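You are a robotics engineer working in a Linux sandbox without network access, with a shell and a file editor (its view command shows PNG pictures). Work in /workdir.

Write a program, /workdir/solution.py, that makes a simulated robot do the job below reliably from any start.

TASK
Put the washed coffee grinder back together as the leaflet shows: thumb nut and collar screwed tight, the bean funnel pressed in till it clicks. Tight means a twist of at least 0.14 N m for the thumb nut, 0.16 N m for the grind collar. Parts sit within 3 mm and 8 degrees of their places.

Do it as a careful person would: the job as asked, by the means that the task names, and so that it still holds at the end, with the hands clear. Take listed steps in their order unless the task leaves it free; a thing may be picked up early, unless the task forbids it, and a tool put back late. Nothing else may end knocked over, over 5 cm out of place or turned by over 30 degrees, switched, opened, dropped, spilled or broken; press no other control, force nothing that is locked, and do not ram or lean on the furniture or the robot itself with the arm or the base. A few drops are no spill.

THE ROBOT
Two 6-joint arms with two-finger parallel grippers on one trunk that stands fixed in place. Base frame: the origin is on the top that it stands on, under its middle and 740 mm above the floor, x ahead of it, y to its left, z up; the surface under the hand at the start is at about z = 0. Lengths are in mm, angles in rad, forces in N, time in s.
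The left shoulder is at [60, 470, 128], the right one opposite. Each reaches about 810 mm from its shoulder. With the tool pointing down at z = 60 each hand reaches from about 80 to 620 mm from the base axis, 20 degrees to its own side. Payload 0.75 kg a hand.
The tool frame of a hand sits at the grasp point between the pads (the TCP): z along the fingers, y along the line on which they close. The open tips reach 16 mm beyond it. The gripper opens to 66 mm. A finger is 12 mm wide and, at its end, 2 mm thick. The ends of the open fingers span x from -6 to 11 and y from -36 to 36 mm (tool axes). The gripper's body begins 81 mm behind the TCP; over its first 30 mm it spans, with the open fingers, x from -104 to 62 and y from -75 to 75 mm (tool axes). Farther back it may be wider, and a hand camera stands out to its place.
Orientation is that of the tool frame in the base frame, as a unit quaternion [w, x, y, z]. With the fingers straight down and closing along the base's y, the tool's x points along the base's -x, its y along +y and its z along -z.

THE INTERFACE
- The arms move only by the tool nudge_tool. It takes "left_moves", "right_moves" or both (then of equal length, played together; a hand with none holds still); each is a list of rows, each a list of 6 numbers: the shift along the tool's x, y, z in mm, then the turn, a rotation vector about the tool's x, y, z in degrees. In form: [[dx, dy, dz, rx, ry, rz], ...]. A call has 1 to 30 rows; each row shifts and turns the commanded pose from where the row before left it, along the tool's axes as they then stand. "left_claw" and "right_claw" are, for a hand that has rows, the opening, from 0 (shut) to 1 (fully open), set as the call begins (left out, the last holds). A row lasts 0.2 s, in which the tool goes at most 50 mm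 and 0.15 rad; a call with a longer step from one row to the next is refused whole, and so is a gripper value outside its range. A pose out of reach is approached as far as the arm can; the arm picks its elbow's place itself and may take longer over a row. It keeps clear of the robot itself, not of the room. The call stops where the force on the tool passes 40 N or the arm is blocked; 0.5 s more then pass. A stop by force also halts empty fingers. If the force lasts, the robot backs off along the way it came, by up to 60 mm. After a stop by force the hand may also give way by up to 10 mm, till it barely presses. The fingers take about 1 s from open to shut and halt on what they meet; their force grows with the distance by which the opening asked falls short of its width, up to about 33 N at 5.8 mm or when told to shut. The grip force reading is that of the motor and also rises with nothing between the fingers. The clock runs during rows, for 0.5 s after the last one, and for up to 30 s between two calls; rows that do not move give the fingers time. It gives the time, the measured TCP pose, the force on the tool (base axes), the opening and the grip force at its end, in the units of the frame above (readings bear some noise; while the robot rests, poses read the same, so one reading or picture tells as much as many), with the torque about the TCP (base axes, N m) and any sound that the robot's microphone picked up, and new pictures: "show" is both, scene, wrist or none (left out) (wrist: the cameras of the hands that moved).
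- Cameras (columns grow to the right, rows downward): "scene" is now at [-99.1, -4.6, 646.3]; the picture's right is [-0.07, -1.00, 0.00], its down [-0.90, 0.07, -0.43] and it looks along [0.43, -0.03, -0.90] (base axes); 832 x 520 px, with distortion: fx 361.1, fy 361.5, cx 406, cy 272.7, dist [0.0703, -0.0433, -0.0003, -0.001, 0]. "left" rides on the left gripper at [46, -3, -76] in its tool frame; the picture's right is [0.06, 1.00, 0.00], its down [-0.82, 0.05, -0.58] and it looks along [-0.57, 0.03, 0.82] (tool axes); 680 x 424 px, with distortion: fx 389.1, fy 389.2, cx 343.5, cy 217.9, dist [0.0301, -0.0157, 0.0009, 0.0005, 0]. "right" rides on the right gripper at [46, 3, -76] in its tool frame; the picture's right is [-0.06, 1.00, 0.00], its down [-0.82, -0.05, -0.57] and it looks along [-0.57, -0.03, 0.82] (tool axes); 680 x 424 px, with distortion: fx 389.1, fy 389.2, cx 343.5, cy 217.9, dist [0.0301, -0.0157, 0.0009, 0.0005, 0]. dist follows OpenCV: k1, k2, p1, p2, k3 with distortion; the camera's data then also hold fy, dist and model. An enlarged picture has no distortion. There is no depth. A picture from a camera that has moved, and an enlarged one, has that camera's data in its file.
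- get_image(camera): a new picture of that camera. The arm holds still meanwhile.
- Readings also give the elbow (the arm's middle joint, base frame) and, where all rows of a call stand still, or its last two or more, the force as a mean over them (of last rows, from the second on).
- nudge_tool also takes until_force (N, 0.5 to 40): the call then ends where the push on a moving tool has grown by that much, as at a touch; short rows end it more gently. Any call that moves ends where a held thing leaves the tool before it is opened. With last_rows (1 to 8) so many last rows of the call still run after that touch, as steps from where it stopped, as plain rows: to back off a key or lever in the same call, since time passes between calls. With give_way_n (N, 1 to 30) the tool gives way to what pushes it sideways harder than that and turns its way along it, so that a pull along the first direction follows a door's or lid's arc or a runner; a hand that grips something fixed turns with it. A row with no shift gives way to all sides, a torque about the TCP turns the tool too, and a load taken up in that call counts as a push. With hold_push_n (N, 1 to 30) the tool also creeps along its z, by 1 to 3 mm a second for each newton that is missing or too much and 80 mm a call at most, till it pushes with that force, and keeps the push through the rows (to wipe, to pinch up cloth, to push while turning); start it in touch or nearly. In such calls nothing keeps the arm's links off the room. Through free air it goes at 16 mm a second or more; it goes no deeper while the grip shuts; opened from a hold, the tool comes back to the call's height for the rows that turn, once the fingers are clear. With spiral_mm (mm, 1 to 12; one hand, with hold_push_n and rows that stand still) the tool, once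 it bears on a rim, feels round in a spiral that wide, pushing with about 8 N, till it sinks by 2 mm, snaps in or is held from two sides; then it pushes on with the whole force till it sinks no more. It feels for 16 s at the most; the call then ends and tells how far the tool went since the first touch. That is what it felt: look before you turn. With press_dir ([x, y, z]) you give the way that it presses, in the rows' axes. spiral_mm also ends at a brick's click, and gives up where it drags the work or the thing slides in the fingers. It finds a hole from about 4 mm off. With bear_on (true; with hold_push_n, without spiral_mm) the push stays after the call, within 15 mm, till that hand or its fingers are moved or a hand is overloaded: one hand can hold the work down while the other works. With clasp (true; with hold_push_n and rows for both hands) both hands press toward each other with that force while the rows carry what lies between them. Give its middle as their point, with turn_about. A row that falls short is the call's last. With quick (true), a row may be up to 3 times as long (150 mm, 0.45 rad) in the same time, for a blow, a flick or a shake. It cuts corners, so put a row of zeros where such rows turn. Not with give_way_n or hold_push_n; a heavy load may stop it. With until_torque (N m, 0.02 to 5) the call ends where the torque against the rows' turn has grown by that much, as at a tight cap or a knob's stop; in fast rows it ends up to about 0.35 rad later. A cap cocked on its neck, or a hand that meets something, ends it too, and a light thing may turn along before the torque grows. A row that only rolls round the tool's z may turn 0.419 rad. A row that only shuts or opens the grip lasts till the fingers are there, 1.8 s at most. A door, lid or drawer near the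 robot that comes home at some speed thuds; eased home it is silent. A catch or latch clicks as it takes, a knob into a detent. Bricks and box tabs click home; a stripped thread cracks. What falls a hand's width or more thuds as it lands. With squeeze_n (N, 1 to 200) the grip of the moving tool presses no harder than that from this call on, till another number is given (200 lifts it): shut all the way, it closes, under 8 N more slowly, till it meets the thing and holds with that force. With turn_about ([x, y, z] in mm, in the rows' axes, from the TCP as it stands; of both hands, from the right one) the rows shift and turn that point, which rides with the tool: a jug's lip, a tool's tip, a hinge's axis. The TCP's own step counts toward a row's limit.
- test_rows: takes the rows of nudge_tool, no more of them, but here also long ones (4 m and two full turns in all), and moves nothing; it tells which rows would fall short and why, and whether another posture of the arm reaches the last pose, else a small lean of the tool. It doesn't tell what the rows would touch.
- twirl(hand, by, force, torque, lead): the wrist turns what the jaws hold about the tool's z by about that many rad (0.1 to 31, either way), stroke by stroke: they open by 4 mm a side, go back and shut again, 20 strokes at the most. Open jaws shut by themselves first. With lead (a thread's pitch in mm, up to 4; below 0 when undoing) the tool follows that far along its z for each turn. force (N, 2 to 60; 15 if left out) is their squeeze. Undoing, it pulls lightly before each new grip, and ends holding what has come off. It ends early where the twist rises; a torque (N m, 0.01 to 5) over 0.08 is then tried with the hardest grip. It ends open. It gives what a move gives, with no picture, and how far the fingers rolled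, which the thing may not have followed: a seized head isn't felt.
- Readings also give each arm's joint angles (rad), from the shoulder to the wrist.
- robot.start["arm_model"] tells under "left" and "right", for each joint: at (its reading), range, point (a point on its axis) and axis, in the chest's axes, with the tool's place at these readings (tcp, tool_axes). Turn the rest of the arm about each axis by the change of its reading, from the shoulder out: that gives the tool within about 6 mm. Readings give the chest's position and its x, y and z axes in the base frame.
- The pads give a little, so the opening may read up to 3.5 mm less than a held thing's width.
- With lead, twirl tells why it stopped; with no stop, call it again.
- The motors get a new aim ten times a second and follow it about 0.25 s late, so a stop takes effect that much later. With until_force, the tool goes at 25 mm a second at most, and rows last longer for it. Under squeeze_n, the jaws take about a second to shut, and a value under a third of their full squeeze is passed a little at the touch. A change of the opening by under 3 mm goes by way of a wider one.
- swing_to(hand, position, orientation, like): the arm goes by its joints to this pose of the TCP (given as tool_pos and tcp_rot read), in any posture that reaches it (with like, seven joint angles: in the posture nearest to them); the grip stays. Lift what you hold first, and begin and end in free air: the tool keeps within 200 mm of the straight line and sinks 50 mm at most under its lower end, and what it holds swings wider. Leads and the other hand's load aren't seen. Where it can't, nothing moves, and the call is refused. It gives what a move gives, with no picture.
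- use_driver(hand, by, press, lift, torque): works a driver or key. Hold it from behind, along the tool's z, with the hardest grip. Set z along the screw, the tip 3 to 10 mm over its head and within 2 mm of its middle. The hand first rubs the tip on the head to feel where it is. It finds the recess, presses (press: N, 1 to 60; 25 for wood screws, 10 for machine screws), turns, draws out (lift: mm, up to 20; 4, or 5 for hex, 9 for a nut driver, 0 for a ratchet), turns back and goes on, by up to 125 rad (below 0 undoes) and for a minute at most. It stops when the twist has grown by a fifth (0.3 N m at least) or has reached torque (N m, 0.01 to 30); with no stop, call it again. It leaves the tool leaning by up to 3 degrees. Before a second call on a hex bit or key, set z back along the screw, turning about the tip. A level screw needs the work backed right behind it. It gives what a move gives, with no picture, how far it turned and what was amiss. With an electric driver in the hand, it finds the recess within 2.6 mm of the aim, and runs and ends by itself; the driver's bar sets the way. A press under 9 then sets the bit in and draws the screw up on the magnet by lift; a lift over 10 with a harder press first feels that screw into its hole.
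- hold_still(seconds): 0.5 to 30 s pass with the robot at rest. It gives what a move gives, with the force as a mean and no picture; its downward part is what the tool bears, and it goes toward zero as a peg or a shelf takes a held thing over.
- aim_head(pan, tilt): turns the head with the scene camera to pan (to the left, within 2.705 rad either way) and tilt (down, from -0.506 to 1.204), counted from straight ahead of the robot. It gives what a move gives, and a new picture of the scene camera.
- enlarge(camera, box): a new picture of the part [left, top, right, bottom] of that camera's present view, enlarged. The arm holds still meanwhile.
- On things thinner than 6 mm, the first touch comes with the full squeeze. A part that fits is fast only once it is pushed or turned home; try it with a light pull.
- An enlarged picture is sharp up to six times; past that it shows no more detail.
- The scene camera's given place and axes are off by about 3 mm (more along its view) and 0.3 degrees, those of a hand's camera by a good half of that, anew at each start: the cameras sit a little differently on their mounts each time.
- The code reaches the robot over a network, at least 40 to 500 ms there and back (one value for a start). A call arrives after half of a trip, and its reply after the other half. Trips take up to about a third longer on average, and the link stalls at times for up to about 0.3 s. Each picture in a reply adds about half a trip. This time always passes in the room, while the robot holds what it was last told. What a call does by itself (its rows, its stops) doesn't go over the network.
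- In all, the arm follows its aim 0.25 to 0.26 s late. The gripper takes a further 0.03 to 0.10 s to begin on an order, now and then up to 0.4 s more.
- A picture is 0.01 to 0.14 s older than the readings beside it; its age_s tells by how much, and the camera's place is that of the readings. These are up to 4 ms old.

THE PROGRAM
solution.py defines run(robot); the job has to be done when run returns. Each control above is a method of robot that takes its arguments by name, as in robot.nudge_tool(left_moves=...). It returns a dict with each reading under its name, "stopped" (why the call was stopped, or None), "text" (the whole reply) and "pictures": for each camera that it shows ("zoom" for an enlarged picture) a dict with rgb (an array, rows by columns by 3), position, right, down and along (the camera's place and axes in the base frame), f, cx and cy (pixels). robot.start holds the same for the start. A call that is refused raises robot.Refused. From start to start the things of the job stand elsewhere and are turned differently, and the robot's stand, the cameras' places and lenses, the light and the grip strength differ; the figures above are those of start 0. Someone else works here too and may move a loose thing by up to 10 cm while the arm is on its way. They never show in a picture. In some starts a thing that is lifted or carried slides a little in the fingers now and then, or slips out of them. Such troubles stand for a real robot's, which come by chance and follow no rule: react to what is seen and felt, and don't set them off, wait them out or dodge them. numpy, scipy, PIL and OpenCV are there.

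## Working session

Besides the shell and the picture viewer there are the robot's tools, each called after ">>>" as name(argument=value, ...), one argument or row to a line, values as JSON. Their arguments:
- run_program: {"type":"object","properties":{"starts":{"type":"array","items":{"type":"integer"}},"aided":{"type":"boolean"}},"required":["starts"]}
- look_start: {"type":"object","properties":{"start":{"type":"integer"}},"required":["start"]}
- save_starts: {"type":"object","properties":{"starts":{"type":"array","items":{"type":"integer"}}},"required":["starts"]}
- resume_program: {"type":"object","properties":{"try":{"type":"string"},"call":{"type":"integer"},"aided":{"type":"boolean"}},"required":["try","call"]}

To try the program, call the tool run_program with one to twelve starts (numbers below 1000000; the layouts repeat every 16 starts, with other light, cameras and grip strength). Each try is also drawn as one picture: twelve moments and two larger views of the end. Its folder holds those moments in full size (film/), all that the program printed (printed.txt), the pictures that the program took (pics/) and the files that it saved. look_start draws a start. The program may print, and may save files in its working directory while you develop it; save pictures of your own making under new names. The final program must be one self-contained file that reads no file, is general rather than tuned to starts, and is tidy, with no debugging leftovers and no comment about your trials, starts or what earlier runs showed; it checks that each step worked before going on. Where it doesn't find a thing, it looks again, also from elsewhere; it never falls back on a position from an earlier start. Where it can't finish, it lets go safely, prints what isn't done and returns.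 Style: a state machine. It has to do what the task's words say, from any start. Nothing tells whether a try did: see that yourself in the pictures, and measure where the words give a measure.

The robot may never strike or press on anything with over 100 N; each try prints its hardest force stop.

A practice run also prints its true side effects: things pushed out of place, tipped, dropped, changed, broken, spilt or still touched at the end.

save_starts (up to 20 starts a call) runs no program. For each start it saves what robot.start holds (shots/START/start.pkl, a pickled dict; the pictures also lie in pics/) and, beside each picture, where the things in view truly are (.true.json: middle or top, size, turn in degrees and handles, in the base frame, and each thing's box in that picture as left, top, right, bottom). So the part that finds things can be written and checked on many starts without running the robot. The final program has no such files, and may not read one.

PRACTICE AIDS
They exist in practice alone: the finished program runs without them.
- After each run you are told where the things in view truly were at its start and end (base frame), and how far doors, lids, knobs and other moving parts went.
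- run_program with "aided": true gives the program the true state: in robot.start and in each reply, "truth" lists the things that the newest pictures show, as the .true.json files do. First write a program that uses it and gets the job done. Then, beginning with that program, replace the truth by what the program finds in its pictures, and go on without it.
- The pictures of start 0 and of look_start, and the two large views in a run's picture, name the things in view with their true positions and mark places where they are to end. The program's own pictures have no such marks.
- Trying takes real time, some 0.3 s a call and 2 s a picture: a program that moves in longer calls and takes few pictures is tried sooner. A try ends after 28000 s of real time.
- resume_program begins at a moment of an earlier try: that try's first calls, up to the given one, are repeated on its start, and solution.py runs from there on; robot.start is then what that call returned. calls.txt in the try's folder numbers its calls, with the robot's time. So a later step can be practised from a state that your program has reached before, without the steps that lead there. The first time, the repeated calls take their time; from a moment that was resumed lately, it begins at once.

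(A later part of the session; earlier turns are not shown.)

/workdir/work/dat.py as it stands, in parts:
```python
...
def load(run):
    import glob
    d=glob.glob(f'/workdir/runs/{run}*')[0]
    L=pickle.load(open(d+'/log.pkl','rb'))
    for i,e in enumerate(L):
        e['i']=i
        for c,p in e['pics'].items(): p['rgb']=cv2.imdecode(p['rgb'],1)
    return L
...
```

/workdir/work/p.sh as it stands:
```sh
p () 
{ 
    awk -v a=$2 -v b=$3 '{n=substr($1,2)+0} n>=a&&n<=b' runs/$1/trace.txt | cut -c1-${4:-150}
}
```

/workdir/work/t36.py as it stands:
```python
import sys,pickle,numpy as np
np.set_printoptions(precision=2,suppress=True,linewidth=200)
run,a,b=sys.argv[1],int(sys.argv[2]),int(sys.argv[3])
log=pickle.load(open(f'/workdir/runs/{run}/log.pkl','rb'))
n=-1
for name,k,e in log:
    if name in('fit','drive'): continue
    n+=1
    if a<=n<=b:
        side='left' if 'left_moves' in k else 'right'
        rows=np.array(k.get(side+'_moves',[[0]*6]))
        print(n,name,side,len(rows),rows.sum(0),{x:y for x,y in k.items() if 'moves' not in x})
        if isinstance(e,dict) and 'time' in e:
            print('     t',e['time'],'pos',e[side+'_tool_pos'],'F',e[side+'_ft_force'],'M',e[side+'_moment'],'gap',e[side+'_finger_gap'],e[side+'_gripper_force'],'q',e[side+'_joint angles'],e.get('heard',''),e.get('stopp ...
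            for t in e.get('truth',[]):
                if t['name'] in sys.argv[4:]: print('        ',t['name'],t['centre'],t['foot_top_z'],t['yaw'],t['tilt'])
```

```bash
cd /workdir && source work/p.sh; p 022_start77 290 330 130 | grep -v "fit "; python work/t36.py 022_start77 252 262 | cut -c1-220; sed -n 250,256p runs/022_start77/calls.txt | cut -c1-200; ls work | tr '\n' ' '
```

```text
#290 649s    bear 4.0 z 201.6 F [10.9, 14.6, 5.7] M [-0.17, 0.06, -0.03] gap 37.3
#291 651s    gap 0 -> 22.3 32.4 z 201.7
#291 651s -- screw
#292 655s    roll 2.65 True tilt 3.0 screwed 4.37 twist 0.07 gap 22.3
#292 655s -- wind_back
#293 656s    gap 37 -> 37.3 0.0 z 201.6
#294 660s    roll -2.84 True tilt 3.0 screwed 5.25 twist -0.03 gap 37.3
#294 660s -- regrip
#299 667s    bear 4.0 z 196.3 F [14.1, 17.5, 5.0] M [-0.21, 0.09, 0.01] gap 37.3
#300 669s    gap 0 -> 23.0 32.3 z 196.7
#300 669s -- screw
#301 670s    !! {'stopped': 'stopped in row 3 (right hand): the torque grew by the amount asked; the commanded pose is now the mea
#301 670s    roll -2.67 False tilt 2.7 screwed 5.25 twist -0.12 gap 22.5
#301 670s -- tighten
#302 671s    roll -2.65 True tilt 2.7 screwed 5.28 twist 0.04 gap 22.3
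#303 672s    roll -2.46 True tilt 2.7 screwed 5.28 twist 0.10 gap 22.3
#304 674s    roll -2.42 True tilt 2.6 screwed 5.31 twist 0.09 gap 22.3
#305 675s    roll -2.38 True tilt 2.7 screwed 5.32 twist 0.08 gap 22.3
#306 676s    roll -2.19 True tilt 2.7 screwed 5.32 twist 0.25 gap 22.3
#307 678s    roll -2.14 True tilt 2.6 screwed 5.35 twist 0.17 gap 22.5
#308 679s    roll -2.11 True tilt 2.6 screwed 5.36 twist 0.16 gap 22.5
#309 680s    roll -2.07 True tilt 2.6 screwed 5.37 twist 0.14 gap 22.5
#310 682s    roll -2.03 True tilt 2.6 screwed 5.37 twist 0.10 gap 22.3
#311 683s    roll -1.98 True tilt 2.5 screwed 5.38 twist 0.10 gap 22.3
#312 684s    roll -1.95 True tilt 2.5 screwed 5.39 twist 0.07 gap 22.3
#313 686s    roll -1.75 True tilt 2.5 screwed 5.39 twist 0.19 gap 22.5
#314 687s    roll -1.71 True tilt 2.4 screwed 5.42 twist 0.15 gap 22.5
#315 688s    roll -1.67 True tilt 2.4 screwed 5.43 twist 0.15 gap 22.5
#316 689s    roll -1.62 True tilt 2.4 screwed 5.44 twist 0.16 gap 22.3
#317 691s    roll -1.58 True tilt 2.4 screwed 5.44 twist 0.12 gap 22.3
#318 692s    roll -1.55 True tilt 2.4 screwed 5.45 twist 0.09 gap 22.3
#319 693s    roll -1.50 True tilt 2.4 screwed 5.46 twist 0.19 gap 22.3
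#320 695s    roll -1.47 True tilt 2.4 screwed 5.46 twist 0.16 gap 22.3
#321 696s    roll -1.43 True tilt 2.4 screwed 5.47 twist 0.22 gap 22.5
#322 697s    roll -1.39 True tilt 2.3 screwed 5.47 twist 0.24 gap 22.5
#323 698s    roll -1.36 True tilt 2.3 screwed 5.48 twist 0.29 gap 22.5
#324 700s    roll -1.32 True tilt 2.3 screwed 5.48 twist 0.30 gap 22.5
#325 701s    roll -1.28 True tilt 2.2 screwed 5.49 twist 0.26 gap 22.5
#326 702s    roll -1.24 True tilt 2.1 screwed 5.50 twist 0.29 gap 22.3
#327 704s    roll -1.21 True tilt 2.1 screwed 5.50 twist 0.32 gap 22.3
#328 705s    gap 37 -> 37.5 0.0 z 197.9
#330 708s -- check
252 nudge_tool right 5 [-0.36  0.11  1.06 -0.04 -0.15  0.03] {}
     t 568.0 pos [409.4, -56.5, 231.7] F [3.6, 4.7, 4.5] M [-0.11, 0.18, 0.03] gap 43.2 0.1 q [0.881, 0.653, 0.0, 0.583, -0.035, 1.763, -2.852]  
253 nudge_tool right 4 [-2.01 -0.02 18.32 -0.87 -2.9  -0.02] {}
     t 569.5 pos [409.5, -56.7, 213.3] F [-3.8, -3.9, -1.8] M [-0.04, 0.05, 0.03] gap 43.2 0.0 q [0.881, 0.689, 0.0, 0.574, -0.033, 1.785, -2.852]  
254 nudge_tool right 2 [-1.08  0.99 -1.74  0.29  0.63 -0.17] {}
     t 570.7 pos [409.6, -56.4, 203.2] F [13.9, 17.0, 5.6] M [-0.2, 0.02, -0.02] gap 43.2 0.0 q [0.881, 0.691, 0.0, 0.607, -0.035, 1.765, -2.852]  
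255 nudge_tool right 1 [0. 0. 0. 0. 0. 0.] {'squeeze_n': 30, 'right_claw': 0.0}
     t 572.0 pos [409.9, -56.5, 202.7] F [-2.0, -2.8, 0.4] M [0.22, -0.06, 0.02] gap 23.5 33.2 q [0.88, 0.689, 0.0, 0.611, -0.033, 1.763, -2.852]  
256 nudge_tool right 16 [  0.     0.     0.     0.     0.   315.17] {'until_torque': 0.14}
     t 575.9 pos [410.4, -55.2, 204.4] F [10.7, 12.2, 2.2] M [-0.08, 0.18, 0.02] gap 22.3 32.4 q [0.881, 0.689, 0.0, 0.607, -0.031, 1.758, 2.649]  
257 nudge_tool right 1 [0. 0. 0. 0. 0. 0.] {'squeeze_n': 200, 'right_claw': 0.5606060606060606}
     t 577.0 pos [410.3, -55.3, 204.4] F [12.0, 14.7, 4.5] M [0.03, -0.14, -0.03] gap 37.5 0.1 q [0.881, 0.688, 0.0, 0.607, -0.031, 1.758, 2.649]  
258 nudge_tool right 16 [   0.      0.      0.      0.      0.   -315.13] {}
     t 580.9 pos [409.9, -56.9, 205.4] F [1.5, 1.6, -2.1] M [0.18, -0.06, 0.02] gap 37.5 0.2 q [0.881, 0.688, 0.0, 0.606, -0.035, 1.765, -2.848]  
259 nudge_tool right 3 [ 1.07 -0.74  2.56 -0.12 -0.71 -0.05] {}
     t 582.2 pos [409.6, -56.9, 211.6] F [-11.4, -14.6, -6.8] M [0.08, -0.19, 0.0] gap 37.5 0.0 q [0.881, 0.702, 0.0, 0.559, -0.035, 1.799, -2.848]  
260 nudge_tool right 2 [-1.26  0.95 -1.2  -0.04  0.33  0.25] {}
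     t 583.4 pos [410.3, -56.5, 205.7] F [7.8, 9.6, 4.7] M [-0.18, 0.13, 0.01] gap 37.5 0.2 q [0.881, 0.702, 0.0, 0.578, -0.035, 1.785, -2.848]  
261 nudge_tool right 1 [0. 0. 0. 0. 0. 0.] {'squeeze_n': 30, 'right_claw': 0.0}
     t 584.5 pos [409.9, -56.3, 202.7] F [13.4, 17.2, 7.8] M [-0.18, 0.1, -0.04] gap 22.3 32.8 q [0.881, 0.702, 0.0, 0.59, -0.035, 1.777, -2.847]  
262 nudge_tool right 16 [  0.     0.     0.     0.     0.   314.94] {'until_torque': 0.14}
     t 588.8 pos [409.9, -56.3, 202.5] F [7.2, 8.8, 0.4] M [-0.12, 0.03, 0.04] gap 22.3 32.6 q [0.881, 0.696, 0.0, 0.599, -0.033, 1.77, 2.642]  
250 564.8 s nudge_tool
251 566.3 s nudge_tool
252 568.0 s nudge_tool
253 569.5 s nudge_tool
254 570.7 s nudge_tool
255 572.0 s nudge_tool
256 575.9 s nudge_tool
Pbody.pkl Pbody2.pkl an3.py an4.py an5.py an6.py ba.py base.py chk1.py chk2.py dat.py dev.py drives.pkl drv.py e1.py e2.py e3.py ed.py fitbody.py fitbody2.py fitbody3.py fitbody4.py fitfinger.py fitfinger2.py fitfinger3.py fitparts.py from_nut.py from_seal.py lay.py lidviews.pkl m1.png m2.png mont.py o1 o1.txt o2 o2.txt p.sh plan1.py plan2.py plan3.py plan4.py plot.py rep.py sh.py slips.py src_011 src_013 src_014 src_017 src_018 src_019 src_022 t1.py t10.py t11.py t12.py t13.py t14.py t15.py t16.py t2.py t20.py t21.py t22.py t23.py t24.py t25.py t26.py t27.py t28.py t29.py t3.py t30.py t31.py t32.py t33.py t34.py t35.py t36.py t4.py t5.py t6.py t7.py t8.py t9.py trace.txt vis.py x1.py x2.py x3.py x4.py x5.py x6.py 
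```

```bash
cd /workdir && cat > work/mkrep.py <<'EOF'
import sys,pickle,numpy as np
run,a,b=sys.argv[1],int(sys.argv[2]),int(sys.argv[3])
log=[e for e in pickle.load(open(f'/workdir/runs/{run}/log.pkl','rb')) if e[0] not in('fit','drive')]
calls=[(n,{x:(np.array(y).tolist() if 'moves' in x else y) for x,y in k.items()}) for n,k,e in log[a+1:b+1]]
print('CALLS=',repr(calls).replace('np.float64','float'))
EOF
python work/mkrep.py 022_start77 252 327 > solution.py
cat >> solution.py <<'EOF'
def tr(robot,tag,r):
    p=robot.get_image(camera='right')
    t=[t for t in p.get('truth',[]) if t['name'] in('thumb nut','cone burr')]
    print(tag,r['right_tool_pos'],r['right_joint angles'][6],r['right_moment'][2],r['right_finger_gap'],r.get('heard'),r['stopped'],[(x['name'][:4],x['foot_top_z'],x['yaw'],x['tilt']) for x in t])
def run(robot):
    for i,(n,k) in enumerate(CALLS):
        r=getattr(robot,n)(**k)
        if 'until_torque' in k or i==len(CALLS)-1 or k.get('right_claw')==0: tr(robot,253+i,r)
    S=[0.]*6
    r=robot.nudge_tool(right_moves=[S],right_claw=.56,squeeze_n=200)
    r=robot.nudge_tool(right_moves=[[0,0,-4,0,0,0]]*3+[S]*2);tr(robot,'up',r)
    r=robot.nudge_tool(right_moves=[[0,0,0,0,0,-15]]*6+[S]*2)
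    r=robot.nudge_tool(right_moves=[S],right_claw=0,squeeze_n=30);tr(robot,'grip',r)
    for j in range(14):
        r=robot.nudge_tool(right_moves=[[0,0,0,0,0,20]]+[S]*2)
        if j%3==0: tr(robot,'more',r)
        else: print('   ',r['right_joint angles'][6],r['right_moment'][2])
        if abs(r['right_moment'][2])>.45: break
    tr(robot,'end',r)
EOF
python -m py_compile solution.py
```

```text
(no output)
```

>>> resume_program(
  try="022_start77",
  call=252,
  aided=true,
)

```text
start 77: the program ran to its end; ended at 740 s after 116 calls; force stops 0; side effects: none; picture: runs/023_start77/film.png
truly, at the start (base frame, mm): dosing cup middle [277.0, -315.0, 31.0], turned -137.0 degrees; grounds chute middle [577.0, -21.0, 22.0], turned 171.0 degrees; sweeper wheel middle [138.0, -47.0, 5.0], turned 153.0 degrees; cone burr middle [491.0, 80.0, 11.0], turned 92.0 degrees; ring burr middle [377.0, 69.0, 12.0], turned 137.0 degrees; silicone seal middle [305.0, 167.0, 5.0], turned -24.0 degrees; finger guard middle [320.0, -219.0, 28.0], turned -4.0 degrees; funnel lid middle [448.0, -526.0, 16.0], turned -152.0 degrees; thumb nut middle [503.0, 276.0, 7.0], turned -140.0 degrees; grind collar middle [262.0, 305.0, 27.0], turned 150.0 degrees; bean funnel middle [474.0, -293.0, 40.0], turned -20.0 degrees; grinder body middle [375.0, -60.0, 99.0], turned -90.0 degrees
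truly, at the end (base frame, mm): dosing cup middle [313.0, -59.0, 47.0], turned -167.0 degrees; grounds chute middle [332.0, -59.0, 121.0], turned -90.0 degrees; sweeper wheel middle [410.0, -60.0, 160.0], turned 89.0 degrees; cone burr middle [410.0, -60.0, 175.0], turned 1.0 degrees; ring burr middle [377.0, 69.0, 12.0], turned 137.0 degrees; silicone seal middle [305.0, 167.0, 5.0], turned -24.0 degrees; finger guard middle [320.0, -219.0, 28.0], turned -4.0 degrees; thumb nut middle [544.0, -280.0, 12.0], turned 148.0 degrees; grind collar middle [262.0, 305.0, 27.0], turned 150.0 degrees; bean funnel middle [474.0, -293.0, 40.0], turned -20.0 degrees; grinder body middle [375.0, -60.0, 99.0], turned -90.0 degrees; leaflet middle [637.0, 300.0, 133.0], turned -90.0 degrees
.0], 3.0, 0), ('thum', [-5.0, 28.0], 148.0, 90)]
267 [410.3, -56.0, 204.9] -2.85 0.02 5.3 None None [('cone', [164.0, 186.0], 3.0, 0), ('thum', [-5.0, 28.0], 148.0, 90)]
268 [410.0, -56.0, 205.4] 2.648 0.0 5.3 None None [('cone', [164.0, 186.0], 3.0, 0), ('thum', [-5.0, 28.0], 148.0, 90)]
276 [409.8, -56.6, 203.1] -2.848 0.03 5.3 None None [('cone', [164.0, 186.0], 3.0, 0), ('thum', [-5.0, 28.0], 148.0, 90)]
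277 [410.3, -55.6, 203.8] 2.648 0.01 5.3 None None [('cone', [164.0, 186.0], 3.0, 0), ('thum', [-5.0, 28.0], 148.0, 90)]
282 [410.5, -55.7, 203.2] -2.85 -0.04 5.3 None None [('cone', [164.0, 186.0], 2.0, 0), ('thum', [-5.0, 28.0], 148.0, 90)]
283 [409.9, -56.3, 203.4] 2.641 0.01 5.3 None None [('cone', [164.0, 186.0], 1.0, 0), ('thum', [-5.0, 28.0], 148.0, 90)]
291 [411.2, -55.3, 203.0] -2.852 0.02 5.3 None None [('cone', [164.0, 186.0], 0.0, 0), ('thum', [-5.0, 28.0], 148.0, 90)]
292 [410.0, -55.2, 203.3] 2.644 0.01 5.3 None None [('cone', [164.0, 186.0], 0.0, 0), ('thum', [-5.0, 28.0], 148.0, 90)]
300 [410.7, -55.6, 198.9] -2.852 0.04 21.6 None None [('cone', [164.0, 186.0], 2.0, 0), ('thum', [-5.0, 28.0], 148.0, 90)]
301 [410.0, -56.5, 203.2] -0.646 -0.02 5.3 None None [('cone', [164.0, 186.0], 1.0, 0), ('thum', [-5.0, 28.0], 148.0, 90)]
327 [409.2, -55.8, 203.4] 0.869 0.08 5.3 None None [('cone', [164.0, 186.0], 1.0, 0), ('thum', [-5.0, 28.0], 148.0, 90)]
up [406.9, -57.1, 221.7] 0.876 0.02 37.5 None None [('cone', [164.0, 186.0], 1.0, 0), ('thum', [-5.0, 28.0], 148.0, 90)]
grip [407.3, -57.7, 221.7] -0.689 -0.05 0.0 None None [('cone', [164.0, 186.0], 1.0, 0), ('thum', [-5.0, 28.0], 148.0, 90)]
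more [407.4, -57.6, 221.6] -0.349 0.02 0.0 None None [('cone', [164.0, 186.0], 1.0, 0), ('thum', [-5.0, 28.0], 148.0, 90)]
    0.0 -0.01
    0.349 -0.02
more [407.9, -56.6, 219.6] 0.698 0.04 0.0 None None [('cone', [164.0, 186.0], 1.0, 0), ('thum', [-5.0, 28.0], 148.0, 90)]
    1.047 0.05
    1.4 0.01
more [408.3, -57.1, 220.6] 1.751 -0.05 0.0 None None [('cone', [164.0, 186.0], 1.0, 0), ('thum', [-5.0, 28.0], 148.0, 90)]
    2.098 0.04
    2.447 -0.02
more [408.9, -56.8, 218.1] 2.794 0.04 0.0 None None [('cone', [164.0, 186.0], 1.0, 0), ('thum', [-5.0, 28.0], 148.0, 90)]
    3.056 -0.01
    3.056 0.03
more [411.8, -59.2, 221.5] 3.056 0.0 0.0 None None [('cone', [164.0, 186.0], 1.0, 0), ('thum', [-5.0, 28.0], 148.0, 90)]
    3.056 -0.01
end [411.9, -59.2, 221.4] 3.056 -0.01 0.0 None None [('cone', [164.0, 186.0], 1.0, 0), ('thum', [-5.0, 28.0], 148.0, 90)]
```

```bash
cd /workdir && head -8 runs/023_start77/printed.txt | cut -c1-260; sed -n 250,262p runs/023_start77/calls.txt; ls runs/023_start77/pics | tail -30 | tr '\n' ' '
```

```text
255 [410.1, -55.8, 201.5] -2.852 0.0 23.2 None None [('cone', [164.0, 186.0], 3.0, 0), ('thum', [192.0, 206.0], 136.0, 0)]
256 [408.6, -56.0, 207.2] 2.646 0.02 22.3 None None [('cone', [164.0, 186.0], 3.0, 0), ('thum', [197.0, 213.0], -170.0, 3)]
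261 [410.2, -56.2, 206.1] -2.847 -0.04 5.3 None None [('cone', [164.0, 186.0], 3.0, 0), ('thum', [-5.0, 28.0], 148.0, 90)]
262 [409.9, -56.1, 206.5] 2.649 -0.03 5.3 None None [('cone', [164.0, 186.0], 3.0, 0), ('thum', [-5.0, 28.0], 148.0, 90)]
267 [410.3, -56.0, 204.9] -2.85 0.02 5.3 None None [('cone', [164.0, 186.0], 3.0, 0), ('thum', [-5.0, 28.0], 148.0, 90)]
268 [410.0, -56.0, 205.4] 2.648 0.0 5.3 None None [('cone', [164.0, 186.0], 3.0, 0), ('thum', [-5.0, 28.0], 148.0, 90)]
276 [409.8, -56.6, 203.1] -2.848 0.03 5.3 None None [('cone', [164.0, 186.0], 3.0, 0), ('thum', [-5.0, 28.0], 148.0, 90)]
277 [410.3, -55.6, 203.8] 2.648 0.01 5.3 None None [('cone', [164.0, 186.0], 3.0, 0), ('thum', [-5.0, 28.0], 148.0, 90)]
250 564.8 s nudge_tool
251 566.3 s nudge_tool
252 568.0 s nudge_tool
253 569.5 s nudge_tool
254 570.6 s nudge_tool
255 571.9 s nudge_tool
256 572.1 s get_image
257 576.1 s nudge_tool
258 576.3 s get_image
259 577.5 s nudge_tool
260 581.4 s nudge_tool
261 582.7 s nudge_tool
262 583.8 s nudge_tool
332_right.json 332_right.png 334_right.json 334_right.png 343_right.json 343_right.png 345_right.json 345_right.png 355_right.json 355_right.png 357_right.json 357_right.png 385_right.json 385_right.png 388_right.json 388_right.png 391_right.json 391_right.png 393_right.json 393_right.png 397_right.json 397_right.png 401_right.json 401_right.png 405_right.json 405_right.png 409_right.json 409_right.png 411_right.json 411_right.png 
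```

```bash
cd /workdir && cat > work/t37.py <<'EOF'
import sys,pickle,glob,numpy as np
np.set_printoptions(precision=1,suppress=True,linewidth=220)
for pat in ('018','019','022'):
    first=[];later=[]
    for run in sorted(glob.glob(f'/workdir/runs/{pat}_start*')):
        log=[e for e in pickle.load(open(run+'/log.pkl','rb')) if e[0] not in('fit','drive') and isinstance(e[2],dict) and 'time' in e[2]]
        seen=set()
        for i,(n,k,e) in enumerate(log):
            if k.get('squeeze_n') in(30,20):
                side='left' if 'left_moves' in k else 'right'
                j=i+1
                while j<len(log) and not any(abs(r[5])>1 for r in log[j][1].get(side+'_moves',[])): j+=1
                z=lambda m:log[m][2][side+'_tool_pos'][2]
                row=(log[i][2][side+'_joint angles'][3],z(i-1)-z(i-2),z(i)-z(i-1),z(j-1)-z(i),z(j)-z(j-1),z(j+1)-z(j),z(j+2)-z(j+1))
                if k['squeeze_n'] not in seen:
                    print(run[-11:],k['squeeze_n'],'elbow %.2f'%row[0],np.array(row[1:]))
                else: later.append(row)
                seen.add(k['squeeze_n'])
    later=np.array(later)
    for lo,hi in((0,.7),(.7,3)):
        m=(later[:,0]>lo)&(later[:,0]<hi);print(pat,lo,m.sum(),'mean',later[m].mean(0),'sd',later[m].std(0),'max',np.abs(later[m]).max(0))
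EOF
python work/t37.py
```

```text
018_start48 30 elbow 0.51 [-16.8  -0.3   0.    0.1   0.    2.1]
018_start48 20 elbow 0.59 [-1.5  0.1  0.1 -1.2  0.6  0. ]
018_start49 30 elbow 0.59 [ 0.8  2.4 -0.1 -0.3  3.7 -1.3]
018_start49 20 elbow 0.58 [ 2.9  2.  -2.  -1.1  0.3 -1.9]
018_start50 30 elbow 1.01 [-20.1   0.2   0.3  -0.9   0.3  -0.6]
018_start50 20 elbow 0.97 [-37.7   0.1   0.1  -2.1   0.1   0.3]
018_start51 30 elbow 1.00 [-20.9   0.3   0.1  -0.9   0.1   0.5]
018_start51 20 elbow 0.97 [-0.1  0.7 -0.2 -1.4  0.   0.5]
018_start52 30 elbow 0.52 [-19.5  -2.9   0.    0.3  -0.9  -1.4]
018_start52 20 elbow 0.59 [ 5.9  0.5 -0.3  3.3  0.1 -2.4]
018_start53 30 elbow 0.88 [-18.3  -1.    0.   -0.8   0.1   0.6]
018_start53 20 elbow 0.84 [-36.7  -0.3   0.   -1.4   0.    0.4]
018_start54 30 elbow 0.57 [-18.5  -0.3   1.3  -0.8   0.2   2.7]
018_start54 20 elbow 0.52 [-34.9  -0.9   0.    0.1  -2.6   1.4]
018_start55 30 elbow 0.56 [-18.1  -3.1   0.3  -0.1  -3.    3.3]
018_start55 20 elbow 0.56 [ 0.7  0.2 -0.2  1.7  2.8 -2.2]
018_start56 30 elbow 0.51 [-18.8  -0.6   0.2  -0.4   1.4   0.9]
018_start56 20 elbow 0.57 [-37.9  -0.5   0.1  -0.6   0.    1.7]
018_start57 30 elbow 0.94 [-18.3   2.3  -0.4  -2.4   0.2   2. ]
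018_start57 20 elbow 0.90 [-39.8   0.5   0.   -1.8   0.1   1.6]
018_start58 30 elbow 0.61 [-1.9 -2.1  0.1 -0.6  0.2  0.4]
018_start58 20 elbow 0.53 [ 2.  -0.3  0.1 -2.1  0.3 -1.6]
018_start59 30 elbow 1.02 [-21.3  -0.3   0.   -0.9  -0.1   0.3]
018_start59 20 elbow 0.99 [ 0.1 -1.  -0.1 -1.8  0.   0.5]
018 0 71 mean [ 0.6 -1.1  0.1  0.  -0.2  0.3  0.8] sd [0.  3.  1.2 0.1 0.9 1.1 2.2] max [0.7 9.4 5.1 0.3 3.2 4.7 5.6]
018 0.7 50 mean [ 1.   0.1  0.  -0.  -0.9 -0.1 -0.6] sd [0.1 2.1 0.6 0.1 0.7 0.5 1.7] max [1.  5.5 1.9 0.3 2.6 2.  4.9]
019_start60 30 elbow 0.75 [-18.1   5.7  -3.2   3.4   0.8  -0.8]
019_start61 30 elbow 0.58 [-0.9  0.1  0.1  4.5  0.  -1.5]
019_start61 20 elbow 0.57 [-1.   5.1  0.  -0.9 -0.1  0.8]
019_start62 30 elbow 0.59 [-20.2  -0.6   1.7  -2.4   0.9   1.5]
019_start62 20 elbow 0.56 [ 1.7 -0.8  0.   0.6  0.2  1.8]
019_start63 30 elbow 0.55 [-20.    0.1   0.   -0.7  -0.1  -0.2]
019_start63 20 elbow 0.54 [-37.5   0.   -0.1   1.5   1.8  -2.4]
019_start64 30 elbow 0.52 [-0.1 -2.1  0.  -0.9  0.1  7.5]
019_start64 20 elbow 0.59 [2.4 0.9 0.1 3.5 0.3 2.6]
019_start65 30 elbow 0.55 [-0.3 -2.4  0.1  0.   0.5  2.4]
019_start65 20 elbow 0.56 [-38.2  -1.3   0.1  -0.6   0.1  -1.3]
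019_start66 30 elbow 1.01 [-21.6   0.8  -0.1  -0.7   0.1   1.2]
019_start66 20 elbow 0.97 [-36.4  -0.2  -0.1  -2.5   0.   -0.6]
019_start67 30 elbow 1.01 [-19.8   0.3  -0.1  -0.5   0.1   0.4]
019_start67 20 elbow 0.96 [-1.4  0.  -0.1 -2.1  0.2  0.6]
019_start68 30 elbow 0.59 [-3.6 -1.9  0.  -1.9  2.3 -2. ]
019_start68 20 elbow 0.56 [ 2.   0.   0.4  5.1 -0.9 -1.6]
019_start69 30 elbow 0.87 [-18.9   0.7  -0.1  -0.7   0.1  -0.6]
019_start69 20 elbow 0.83 [-40.3   0.3  -0.1  -1.9   0.    0.6]
019_start70 30 elbow 0.54 [-17.8   0.    0.1  -0.2   0.5   3.6]
019_start70 20 elbow 0.53 [-36.8  -1.1   0.3   0.2  -0.2  -4.1]
019_start71 30 elbow 0.57 [-21.1  -1.4   0.2  -0.1   3.4  -3. ]
019_start71 20 elbow 0.55 [1.9 0.5 0.2 0.5 1.3 3.1]
019 0 85 mean [ 0.6 -0.8 -0.  -0.  -0.3  0.5  0.4] sd [0.  3.1 1.2 0.1 0.8 1.4 2.3] max [0.6 8.7 4.2 0.2 2.5 7.7 6.1]
019 0.7 31 mean [ 1.   0.3  0.1  1.2  1.  -0.3 -0.5] sd [ 0.1  2.4  0.7  6.7 10.2  0.9  1.6] max [ 1.   8.1  2.  37.7 56.6  3.5  4.9]
022_start72 30 elbow 0.60 [-8.4 -0.5  0.   0.6  4.1 -5.5]
022_start72 20 elbow 0.60 [-12.5   1.2   0.    3.6  -0.3   0.5]
022_start73 30 elbow 0.96 [-6.   0.   0.  -0.8  1.7 -1.4]
022_start73 20 elbow 0.92 [-6.1 -0.1  0.  -1.9  0.1  0.6]
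022_start74 30 elbow 0.61 [-9.3  0.3  0.  -0.1 -0.2 -0.2]
022_start74 20 elbow 0.61 [-13.    0.    0.    0.    0.5   0.5]
022_start75 30 elbow 1.03 [-5.1 -1.1  0.  -0.6  0.1  0.9]
022_start75 20 elbow 1.00 [-4.9 -0.1  0.  -2.4  0.   2.3]
022_start76 30 elbow 0.74 [-4.8 -1.2  0.  -0.3  0.3  2.4]
022_start76 20 elbow 0.74 [-10.9   0.5   0.    1.6   2.3  -1.4]
022_start77 30 elbow 0.61 [-10.1  -0.5   0.    1.7   0.    1. ]
022_start77 20 elbow 0.62 [-9.8 -1.2  0.  -0.3  0.8  4.1]
022_start78 30 elbow 0.55 [-5.5  2.9  0.  -1.9  1.2  1.1]
022_start78 20 elbow 0.63 [-10.    0.4   0.    1.4   0.    1.8]
022_start79 30 elbow 0.56 [-6.7  0.3  0.  -0.4 -0.1  0.4]
022_start79 20 elbow 0.59 [-11.6   0.8   0.   -1.3   0.    2.6]
022_start80 30 elbow 0.57 [-11.1   1.6   0.    0.2   0.8   0.9]
022_start80 20 elbow 0.62 [-10.3  -0.4   0.    1.8   0.3   3.6]
022_start81 30 elbow 0.57 [-2.4 -1.6  0.  -0.9  0.9  1.6]
022_start81 20 elbow 0.58 [-7.4  0.2  0.  -2.6  0.1 -1.6]
022_start82 30 elbow 1.00 [-4.2  0.   0.  -0.6  0.1  1.4]
022_start82 20 elbow 0.99 [-6.3 -0.1  0.  -2.1  0.1  2.2]
022_start83 30 elbow 1.01 [-3.2 -0.1  0.  -0.8  0.2  0.3]
022_start83 20 elbow 1.00 [-6.9 -1.   0.  -2.3  0.2  1.6]
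022 0 68 mean [ 0.6 -8.1 -0.6  0.   0.1  0.5  1.3] sd [0.  2.6 1.5 0.  1.  1.  2.4] max [ 0.7 12.5  5.9  0.   2.9  3.9  9.5]
022 0.7 51 mean [ 1.  -4.  -0.6  0.  -0.8  0.1  0.2] sd [0.1 2.8 0.9 0.  0.7 0.5 0.9] max [ 1.  11.1  4.2  0.   2.7  2.8  2.5]
```

```bash
cd /workdir && cat work/slips.py | head -20; grep -A3 -H "slipped out" runs/0*/trace.txt | grep -E "TROUBLE|TRUTH" | cut -c1-170; for r in runs/01[3-9]_* runs/022*; do grep -q "slipped" $r/trace.txt 2>/dev/null && echo -n "$r "; done; ls -d runs/01[3-9]_* runs/022* | wc -l
```

```text
from rep import *
for d in sorted(glob.glob('/workdir/runs/'+sys.argv[1]+'*')):
    try: L=pickle.load(open(d+'/log.pkl','rb'))
    except Exception: continue
    C=[e for e in L if e[0] not in('fit','drive')];grasps=0
    for i,(n,k,r) in enumerate(C):
        if n=='nudge_tool' and (k.get('left_claw')==0 or k.get('right_claw')==0): grasps+=1;g=i
        if isinstance(r,dict) and 'left the tool' in (r.get('stopped') or ''):
            s='left' if 'left hand' in r['stopped'] else 'right';p=C[i-1][2]
            rows=np.array(k[s+'_moves']);row=int(r['stopped'].split('row ')[1].split()[0])
            print(os.path.basename(d),'#',i,'grasp',grasps,'gap',C[g][2][s+'_finger_gap'],'at',C[g][2][s+'_tool_pos'],'t+%.1f'%(r['time']-C[g][2]['time']),'from',p[s+'_tool_pos'],'to',r[s+'_tool_pos'],'row',row,'of',len(rows),'step',norm(rows[row-1,:3]).round(),'gap',r[s+'_finger_gap'],r.get('heard'))
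runs/017_start33/trace.txt:#182 568s TROUBLE insert a part slipped out of the fingers
runs/017_start33/trace.txt-#182 568s    TRUTH sweeper wheel [-0.1  0. ] [155.0, 164.0] yaw 3.0 tilt 0 | body [325.0, 40.0, 99.0] -90.0 0
runs/018_start51/trace.txt:#249 507s TROUBLE set_down a part slipped out of the fingers
runs/018_start51/trace.txt-#249 507s    TRUTH ring burr [-46.1 172. ] [0.0, 23.0] yaw 46.0 tilt 0 | body [225.0, 40.0, 99.0] -90.0 0
runs/018_start51/trace.txt:#474 939s TROUBLE carry a part slipped out of the fingers
runs/018_start51/trace.txt-#474 939s    TRUTH funnel lid [ -80.1 -197. ] [0.0, 31.0] yaw -118.0 tilt 0 | body [225.0, 40.0, 99.0] -90.0 0
runs/019_start65/trace.txt:#140 294s TROUBLE take a part slipped out of the fingers
runs/019_start65/trace.txt-#140 294s    TRUTH cone burr [-120.1 -124. ] [0.0, 22.0] yaw 48.0 tilt 0 | body [325.0, 40.0, 99.0] -90.0 0
runs/022_start74/trace.txt:#285 607s TROUBLE carry a part slipped out of the fingers
runs/022_start74/trace.txt-#285 607s    TRUTH ring burr [-46.1 210. ] [0.0, 23.0] yaw -26.0 tilt 180 | body [325.0, 40.0, 99.0] -90.0 0
runs/022_start78/trace.txt:#37 115s TROUBLE take a part slipped out of the fingers
runs/022_start78/trace.txt-#37 115s    TRUTH dosing cup [-143.8  -99. ] [0.0, 62.0] yaw 17.0 tilt 0 | body [375.0, 40.0, 99.0] -90.0 0
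runs/022_start78/trace.txt:#429 1008s TROUBLE take a part slipped out of the fingers
runs/022_start78/trace.txt-#429 1008s    TRUTH silicone seal [-223.1  308. ] [0.0, 9.0] yaw -143.0 tilt 0 | body [375.0, 40.0, 99.0] -90.0 0
runs/017_start33 runs/018_start51 runs/019_start65 runs/022_start74 runs/022_start78 55
```

```bash
cd /workdir && for s in 74 75 82 83; do echo == $s; grep -B6 -A3 "arm was stopped" runs/022_start$s/trace.txt | cut -c1-330; done
```

```text
== 74
#698 1524s    fit funnel lid  0.84 n116 s0 [-0.1 -0.3 -0.3  0.  -0.1 -0. ]
#698 1524s -- choose
#699 1528s ===== funnel lid left at [ 229.5 -159.3   -0. ] tilt 0 lean 32 skew [0. 0. 0.] rest None
#699 1528s -- approach
#700 1530s    gap 39.0 -> 39.5 0.1 z 301.9
#701 1537s    !! {'left hand out of reach, approached as far as the arm can': "row 21 (row 21: the arm can't take that pose from this posture; short by 22.0 mm and 0.035 rad)"}
#701 1537s TROUBLE approach the arm was stopped
#701 1537s    TRUTH funnel lid [-130.1 -203. ] [0.0, 31.0] yaw 20.0 tilt 0 | body [325.0, 40.0, 99.0] -90.0 0
#701 1537s -- recover
#701 1537s -- choose
== 75
#129 332s ===== cone burr left at [139.3 336.1  -0. ] tilt 0 lean 24 skew [0. 0. 0.] rest None
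#129 332s -- hover
#131 343s    fit cone burr  0.54 n99 s0 [ 0.4  0.5  0.1  0.1 -0.1  0.1]
#131 343s    fit cone burr wide 0.55 n99 s0 [ 0.5  0.6  0.2  0.  -0.   0.2]
#131 343s -- take
#133 347s    !! {'left hand out of reach, approached as far as the arm can': "row 2 (row 2: the arm would meet the robot's body; short by 7.0 mm and 0.0 rad)"}
#133 347s TROUBLE take the arm was stopped
#133 347s    TRUTH cone burr [-170.1  400. ] [0.0, 22.0] yaw -36.0 tilt 0 | body [275.0, -60.0, 99.0] -90.0 0
#133 347s -- recover
#134 348s    gap 46.4 -> 46.4 0.0 z 46.0
== 82
#493 1089s    fit funnel lid  0.87 n116 s0 [ 0.5  0.1  0.7 -0.  -0.2  0.1]
#493 1089s -- choose
#494 1094s ===== funnel lid left at [ 230.4 -117.7    0. ] tilt 0 lean 24 skew [0. 0. 0.] rest None
#494 1094s -- approach
#495 1095s    gap 39.0 -> 38.7 0.0 z 300.9
#496 1102s    !! {'left hand out of reach, approached as far as the arm can': "row 21 (row 21: the arm can't take that pose from this posture; short by 28.0 mm and 0.052 rad)"}
#496 1102s TROUBLE approach the arm was stopped
#496 1102s    TRUTH funnel lid [-127.1 -207. ] [0.0, 31.0] yaw 131.0 tilt 0 | body [325.0, 89.0, 99.0] -90.0 0
#496 1102s -- recover
#496 1102s -- choose
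== 83
#453 1048s    TRUTH finger guard [175.9 -88. ] [0.0, 55.0] yaw -164.0 tilt 0 | body [225.0, 40.0, 99.0] -90.0 0
#453 1048s -- recover
#454 1050s    gap 32.0 -> 32.0 0.0 z 85.1
#455 1054s -- choose
#455 1054s -- survey
#457 1064s    !! {'left hand out of reach, approached as far as the arm can': "row 8 (row 8: the arm can't take that pose from this posture; short by 4.0 mm and 0.017 rad)"}
#457 1064s TROUBLE survey the arm was stopped
#457 1064s    TRUTH finger guard [175.9 -88. ] [0.0, 55.0] yaw -164.0 tilt 0 | body [225.0, 40.0, 99.0] -90.0 0
#457 1064s -- recover
#457 1064s -- choose
```

```bash
cd /workdir && cat > work/t38.py <<'EOF'
import sys,pickle,glob,numpy as np
np.set_printoptions(precision=2,suppress=True,linewidth=220)
for run in sorted(glob.glob('/workdir/runs/01[89]_*')+glob.glob('/workdir/runs/02[2-9]_*')+glob.glob('/workdir/runs/0[3-9]*')):
    try: L=pickle.load(open(run+'/log.pkl','rb'))
    except Exception: continue
    C=[e for e in L if e[0] not in('fit','drive')]
    for i,(n,k,r) in enumerate(C):
        if isinstance(r,dict):
            for key in r:
                if 'out of reach' in key:
                    s='left' if 'left' in key else 'right'
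                    j=i-1
                    while s+'_tool_pos' not in C[j][2]: j-=1
                    print(run[-11:],i,r[key],len(k[s+'_moves']),'\n   from',C[j][2][s+'_joint angles'],C[j][2][s+'_tool_pos'],'\n   to  ',r[s+'_joint angles'],r[s+'_tool_pos'])
EOF
python work/t38.py; python -c "
import pickle
s=pickle.load(open('/workdir/shots/1/start.pkl','rb'));print(s['arm_model']['left'])"; source work/p.sh; p 022_start83 425 475 170
```

```text
018_start59 144 row 2 (row 2: the arm would meet the robot's body; short by 5.0 mm and 0.0 rad) 5 
   from [0.752, -0.208, 0.0, 2.534, 0.202, 1.169, -2.63] [142.6, 342.0, 43.6] 
   to   [0.75, -0.197, 0.0, 2.543, 0.206, 1.152, -2.635] [142.3, 342.7, 39.7]
018_start59 159 row 4 (row 4: the arm would meet the robot's body; short by 7.0 mm and 0.0 rad) 5 
   from [0.754, -0.209, 0.0, 2.525, 0.208, 1.182, -2.635] [142.8, 340.3, 46.1] 
   to   [0.749, -0.148, 0.0, 2.557, 0.216, 1.087, -2.667] [143.0, 341.1, 25.9]
019_start63 257 row 1 (row 1: the arm is stretched; short by 0.0 mm and 0.052 rad) 1 
   from [1.058, 0.675, 0.0, 0.618, 0.023, 1.862, 0.056] [311.9, -15.4, 207.7] 
   to   [1.058, 0.679, 0.0, 0.611, 0.024, 1.868, 0.056] [311.6, -15.1, 207.7]
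019_start64 107 row 14 (row 14: the arm can't take that pose from this posture; short by 4.0 mm and 0.0 rad) 30 
   from [0.965, 0.499, 0.0, 0.913, 0.059, 1.456, -0.115] [361.4, -14.4, 218.7] 
   to   [0.323, -0.616, 0.0, 1.077, 0.162, 1.82, -0.159] [199.6, -390.5, 547.3]
022_start74 701 row 21 (row 21: the arm can't take that pose from this posture; short by 22.0 mm and 0.035 rad) 30 
   from [-0.236, -0.476, 0.0, 1.778, -0.005, 1.805, -0.051] [265.3, 520.3, 302.1] 
   to   [0.48, -0.534, 0.0, 0.873, 0.154, 1.602, -0.082] [207.6, 358.6, 627.9]
022_start75 133 row 2 (row 2: the arm would meet the robot's body; short by 7.0 mm and 0.0 rad) 5 
   from [0.747, -0.211, 0.0, 2.536, 0.206, 1.169, -2.639] [142.6, 342.0, 43.7] 
   to   [0.747, -0.208, 0.0, 2.538, 0.206, 1.164, -2.639] [142.7, 342.3, 42.7]
022_start82 496 row 21 (row 21: the arm can't take that pose from this posture; short by 28.0 mm and 0.052 rad) 30 
   from [-0.251, -0.482, 0.0, 1.791, 0.01, 1.799, -0.093] [264.1, 520.5, 299.5] 
   to   [0.346, -0.613, 0.0, 1.012, 0.284, 1.553, -0.169] [201.8, 359.8, 612.7]
022_start83 457 row 8 (row 8: the arm can't take that pose from this posture; short by 4.0 mm and 0.017 rad) 16 
   from [0.101, -1.204, 0.0, 0.976, -0.106, 1.682, -0.105] [-66.6, 504.2, 606.4] 
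   to   [-0.335, -0.808, 0.0, 1.388, 0.082, 1.785, -0.246] [186.3, 497.0, 487.2]
{'at': [0.87197, 0.13387, 0.0, 1.12713, 0.00017, 1.89805, 0.8683], 'range': [[-3.05433, 3.05433], [-1.81514, 1.22173], [0.0, 0.0], [0.03491, 3.10669], [-3.05433, 3.05433], [-1.8326, 2.19911], [-3.05433, 3.05433]], 'point': [[60.0, 470.0, -48.0], [60.0, 470.0, 0.0], [60.0, 470.0, 0.0], [123.7, 394.2, 289.4], [246.2, 248.3, 350.4], [307.5, 175.4, 380.9], [306.3, 176.8, 276.1]], 'axis': [[0.0, 0.0, -1.0], [0.7656, 0.6433, 0.0], [0.0, 0.0, 0.0], [0.7656, 0.6433, 0.0], [-0.6126, 0.7292, -0.3049], [0.7657, 0.6432, -0.0002], [0.0114, -0.0132, 0.9998]], 'slides': [False, False, False, False, False, False, False], 'tcp': [305.3, 178.1, 181.2], 'tool_axes': [[-0.9999, 0.0029, 0.0107], [0.003, 0.9999, 0.0132], [-0.0106, 0.0132, -0.9999]]}
#425 980s    !! {'heard': 'snap'}
#425 980s    push 2 [  0.8   0.4 204.3] F [4.5, 14.3, 8.8] M [-0.63, 0.03, 0.03] gap 1.4
#425 980s -- let_go
#426 981s    bear 4 z 280.1 F [3.8, 12.3, 9.4] M [-0.63, 0.04, 0.01] gap 1.4
#427 983s    gap 12.6 -> 12.6 0.1 z 279.9
#428 985s -- check
#429 986s    fit grinder body  0.96 n13 s0 [-0.2  1.1  0.5  0.1  0.  -0.4]
#429 986s    fit silicone seal  0.84 n7 s0 [ 0.3 -0.2 -0.3 -0.1 -0.  -0. ]
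#429 986s    fit grind collar  0.63 n37 s0 [ 0.4  0.1  0.2  0.  -0.1 -0. ]
#429 986s    fit bean funnel  0.62 n277 s0 [ 0.2  0.4 -0.   0.1  0.2 -0. ]
#429 986s    fit bean funnel wide 0.63 n277 s0 [ 0.3  0.5 -0.1  0.1  0.2 -0. ]
#429 986s    seated bean funnel [0.  0.1 0.3] tilt 0.2
#429 986s    TRUTH bean funnel [-0.1  0. ] [205.0, 285.0] yaw -78.0 tilt 0 | body [225.0, 40.0, 99.0] -90.0 0
#429 986s -- tick_off
#429 986s -- choose
#429 986s ===== finger guard right at [ 204.4 -319.9    0. ] tilt 0 lean 16 skew [0. 0. 0.] rest [470.   0.]
#429 986s -- approach
#430 992s    gap 32.0 -> 31.6 0.0 z 316.0
#432 999s    fit finger guard  0.69 n207 s1 [-0.4 -0.1 -1.6  0.1 -0.   0.1]
#432 999s    fit finger guard wide 0.71 n207 s1 [-0.2  0.1 -2.4 -0.1  0.1  0.1]
#432 999s    fit funnel lid  0.00 n0 s0 [ 0.  0. -0.  0. -0. -0.]
#432 999s -- hover
#434 1002s    fit finger guard  0.65 n197 s0 [-0.5  0.4 -0.3  0.1  0.1 -0.2]
#434 1002s    fit finger guard wide 0.65 n198 s0 [-0.5  0.4 -0.4 -0.  -0.   0. ]
#434 1002s -- take
#437 1007s    bear 0 z 58.2 F [-0.9, -2.5, -0.2] M [0.11, -0.01, -0.03] gap 31.6
#438 1009s    gap 0 -> 12.2 33.2 z 58.2
#440 1012s    fit finger guard  0.63 n253 s0 [ 0.5  0.2 -0.4  0.  -0.1 -0. ]
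#440 1012s    fit finger guard wide 0.63 n253 s0 [ 0.5  0.3 -0.5 -0.   0.  -0. ]
#440 1012s -- set_down
#442 1020s    fit finger guard  0.61 n252 s0 [ 0.  -0.  -0.1 -0.   0.  -0. ]
#442 1020s    fit finger guard wide 0.61 n253 s0 [ 0.  -0.  -0.1 -0.   0.  -0. ]
#444 1024s    push 2 [208.2 -36.6   4. ] F [-8.0, -8.7, 5.2] M [-0.18, 0.18, 0.02] gap 12.2
#445 1026s    gap 32.0 -> 32.3 0.1 z 62.1
#447 1030s    fit finger guard  0.68 n150 s1 [ 0.5 -0.3  3.   0.2 -0.2 -0. ]
#447 1030s -- choose
#448 1036s ===== finger guard left at [470.2  -0.6   0. ] tilt 0 lean 24 skew [0. 0. 0.] rest None
#448 1036s -- approach
#449 1038s    gap 32.0 -> 32.0 0.1 z 298.4
#451 1042s    fit finger guard  0.65 n136 s0 [-2.   0.5 -2.1  0.2  0.2 -0.1]
#451 1042s    fit finger guard wide 0.65 n136 s0 [-2.   0.6 -2.   0.2  0.2 -0. ]
#451 1042s -- hover
#453 1048s    fit finger guard  0.06 n169 s0 [-0.  -0.  -0.2  0.   0.  -0. ]
#453 1048s    fit finger guard wide 0.12 n176 s5 [-9.  -9.9  0.9 -0.2 -0.   0.1]
#453 1048s TROUBLE hover the finger guard is not where it was seen
#453 1048s    TRUTH finger guard [175.9 -88. ] [0.0, 55.0] yaw -164.0 tilt 0 | body [225.0, 40.0, 99.0] -90.0 0
#453 1048s -- recover
#454 1050s    gap 32.0 -> 32.0 0.0 z 85.1
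#455 1054s -- choose
#455 1054s -- survey
#457 1064s    !! {'left hand out of reach, approached as far as the arm can': "row 8 (row 8: the arm can't take that pose from this posture; short by 4.0 mm and 0.017 rad
#457 1064s TROUBLE survey the arm was stopped
#457 1064s    TRUTH finger guard [175.9 -88. ] [0.0, 55.0] yaw -164.0 tilt 0 | body [225.0, 40.0, 99.0] -90.0 0
#457 1064s -- recover
#457 1064s -- choose
#457 1064s -- survey
#465 1068s    fit grinder body  0.82 n465 s0 [-0.  0. -0.  0. -0. -0.]
#465 1068s    fit grinder body wide 0.82 n464 s0 [-0.1  0.  -0.   0.   0.  -0. ]
#465 1068s    fit funnel lid  0.81 n127 s0 [ 0. -0. -0.  0.  0.  0.]
#465 1068s    fit finger guard  0.23 n192 s0 [0.1 0.1 0.6 0.  1.4 0. ]
#465 1068s    fit finger guard  0.66 n123 s0 [-0.  0. -0.  0. -0.  0.]
#465 1068s    missing [] True
#465 1068s -- calibrate
#465 1068s -- seek
#465 1068s -- choose
#465 1068s ===== finger guard left at [437.8 -51.8  -0. ] tilt 0 lean 24 skew [0. 0. 0.] rest None
#465 1068s -- approach
#467 1104s    fit finger guard  0.63 n134 s0 [ 1.2 -0.1 -0.2  0.  -0.1  0.1]
#467 1104s    fit finger guard wide 0.63 n134 s0 [ 1.2 -0.4 -0.5  0.1 -0.1  0. ]
#467 1104s -- hover
#468 1107s    !! {'the left forearm leant on something, up to 11 N': ''}
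#469 1108s    !! {'the left forearm leant on something, up to 7 N': ''}
#469 1108s    fit finger guard  0.78 n98 s1 [ 0.6 -1.1  2.6 -0.2 -0.2  0. ]
#469 1108s    fit finger guard wide 0.78 n97 s0 [ 0.8 -1.5  2.1 -0.1 -0.2  0. ]
#469 1108s -- take
#470 1112s    !! {'the left forearm leant on something, up to 7 N': '', 'heard': 'pop'}
#471 1114s    !! {'the left forearm leant on something, up to 6 N': ''}
#472 1117s    !! {'the left forearm leant on something, up to 5 N': ''}
#473 1119s    !! {'the left forearm leant on something, up to 7 N': ''}
#474 1122s    !! {'the left forearm leant on something, up to 8 N': ''}
#475 1124s    !! {'the left forearm leant on something, up to 10 N': ''}
```

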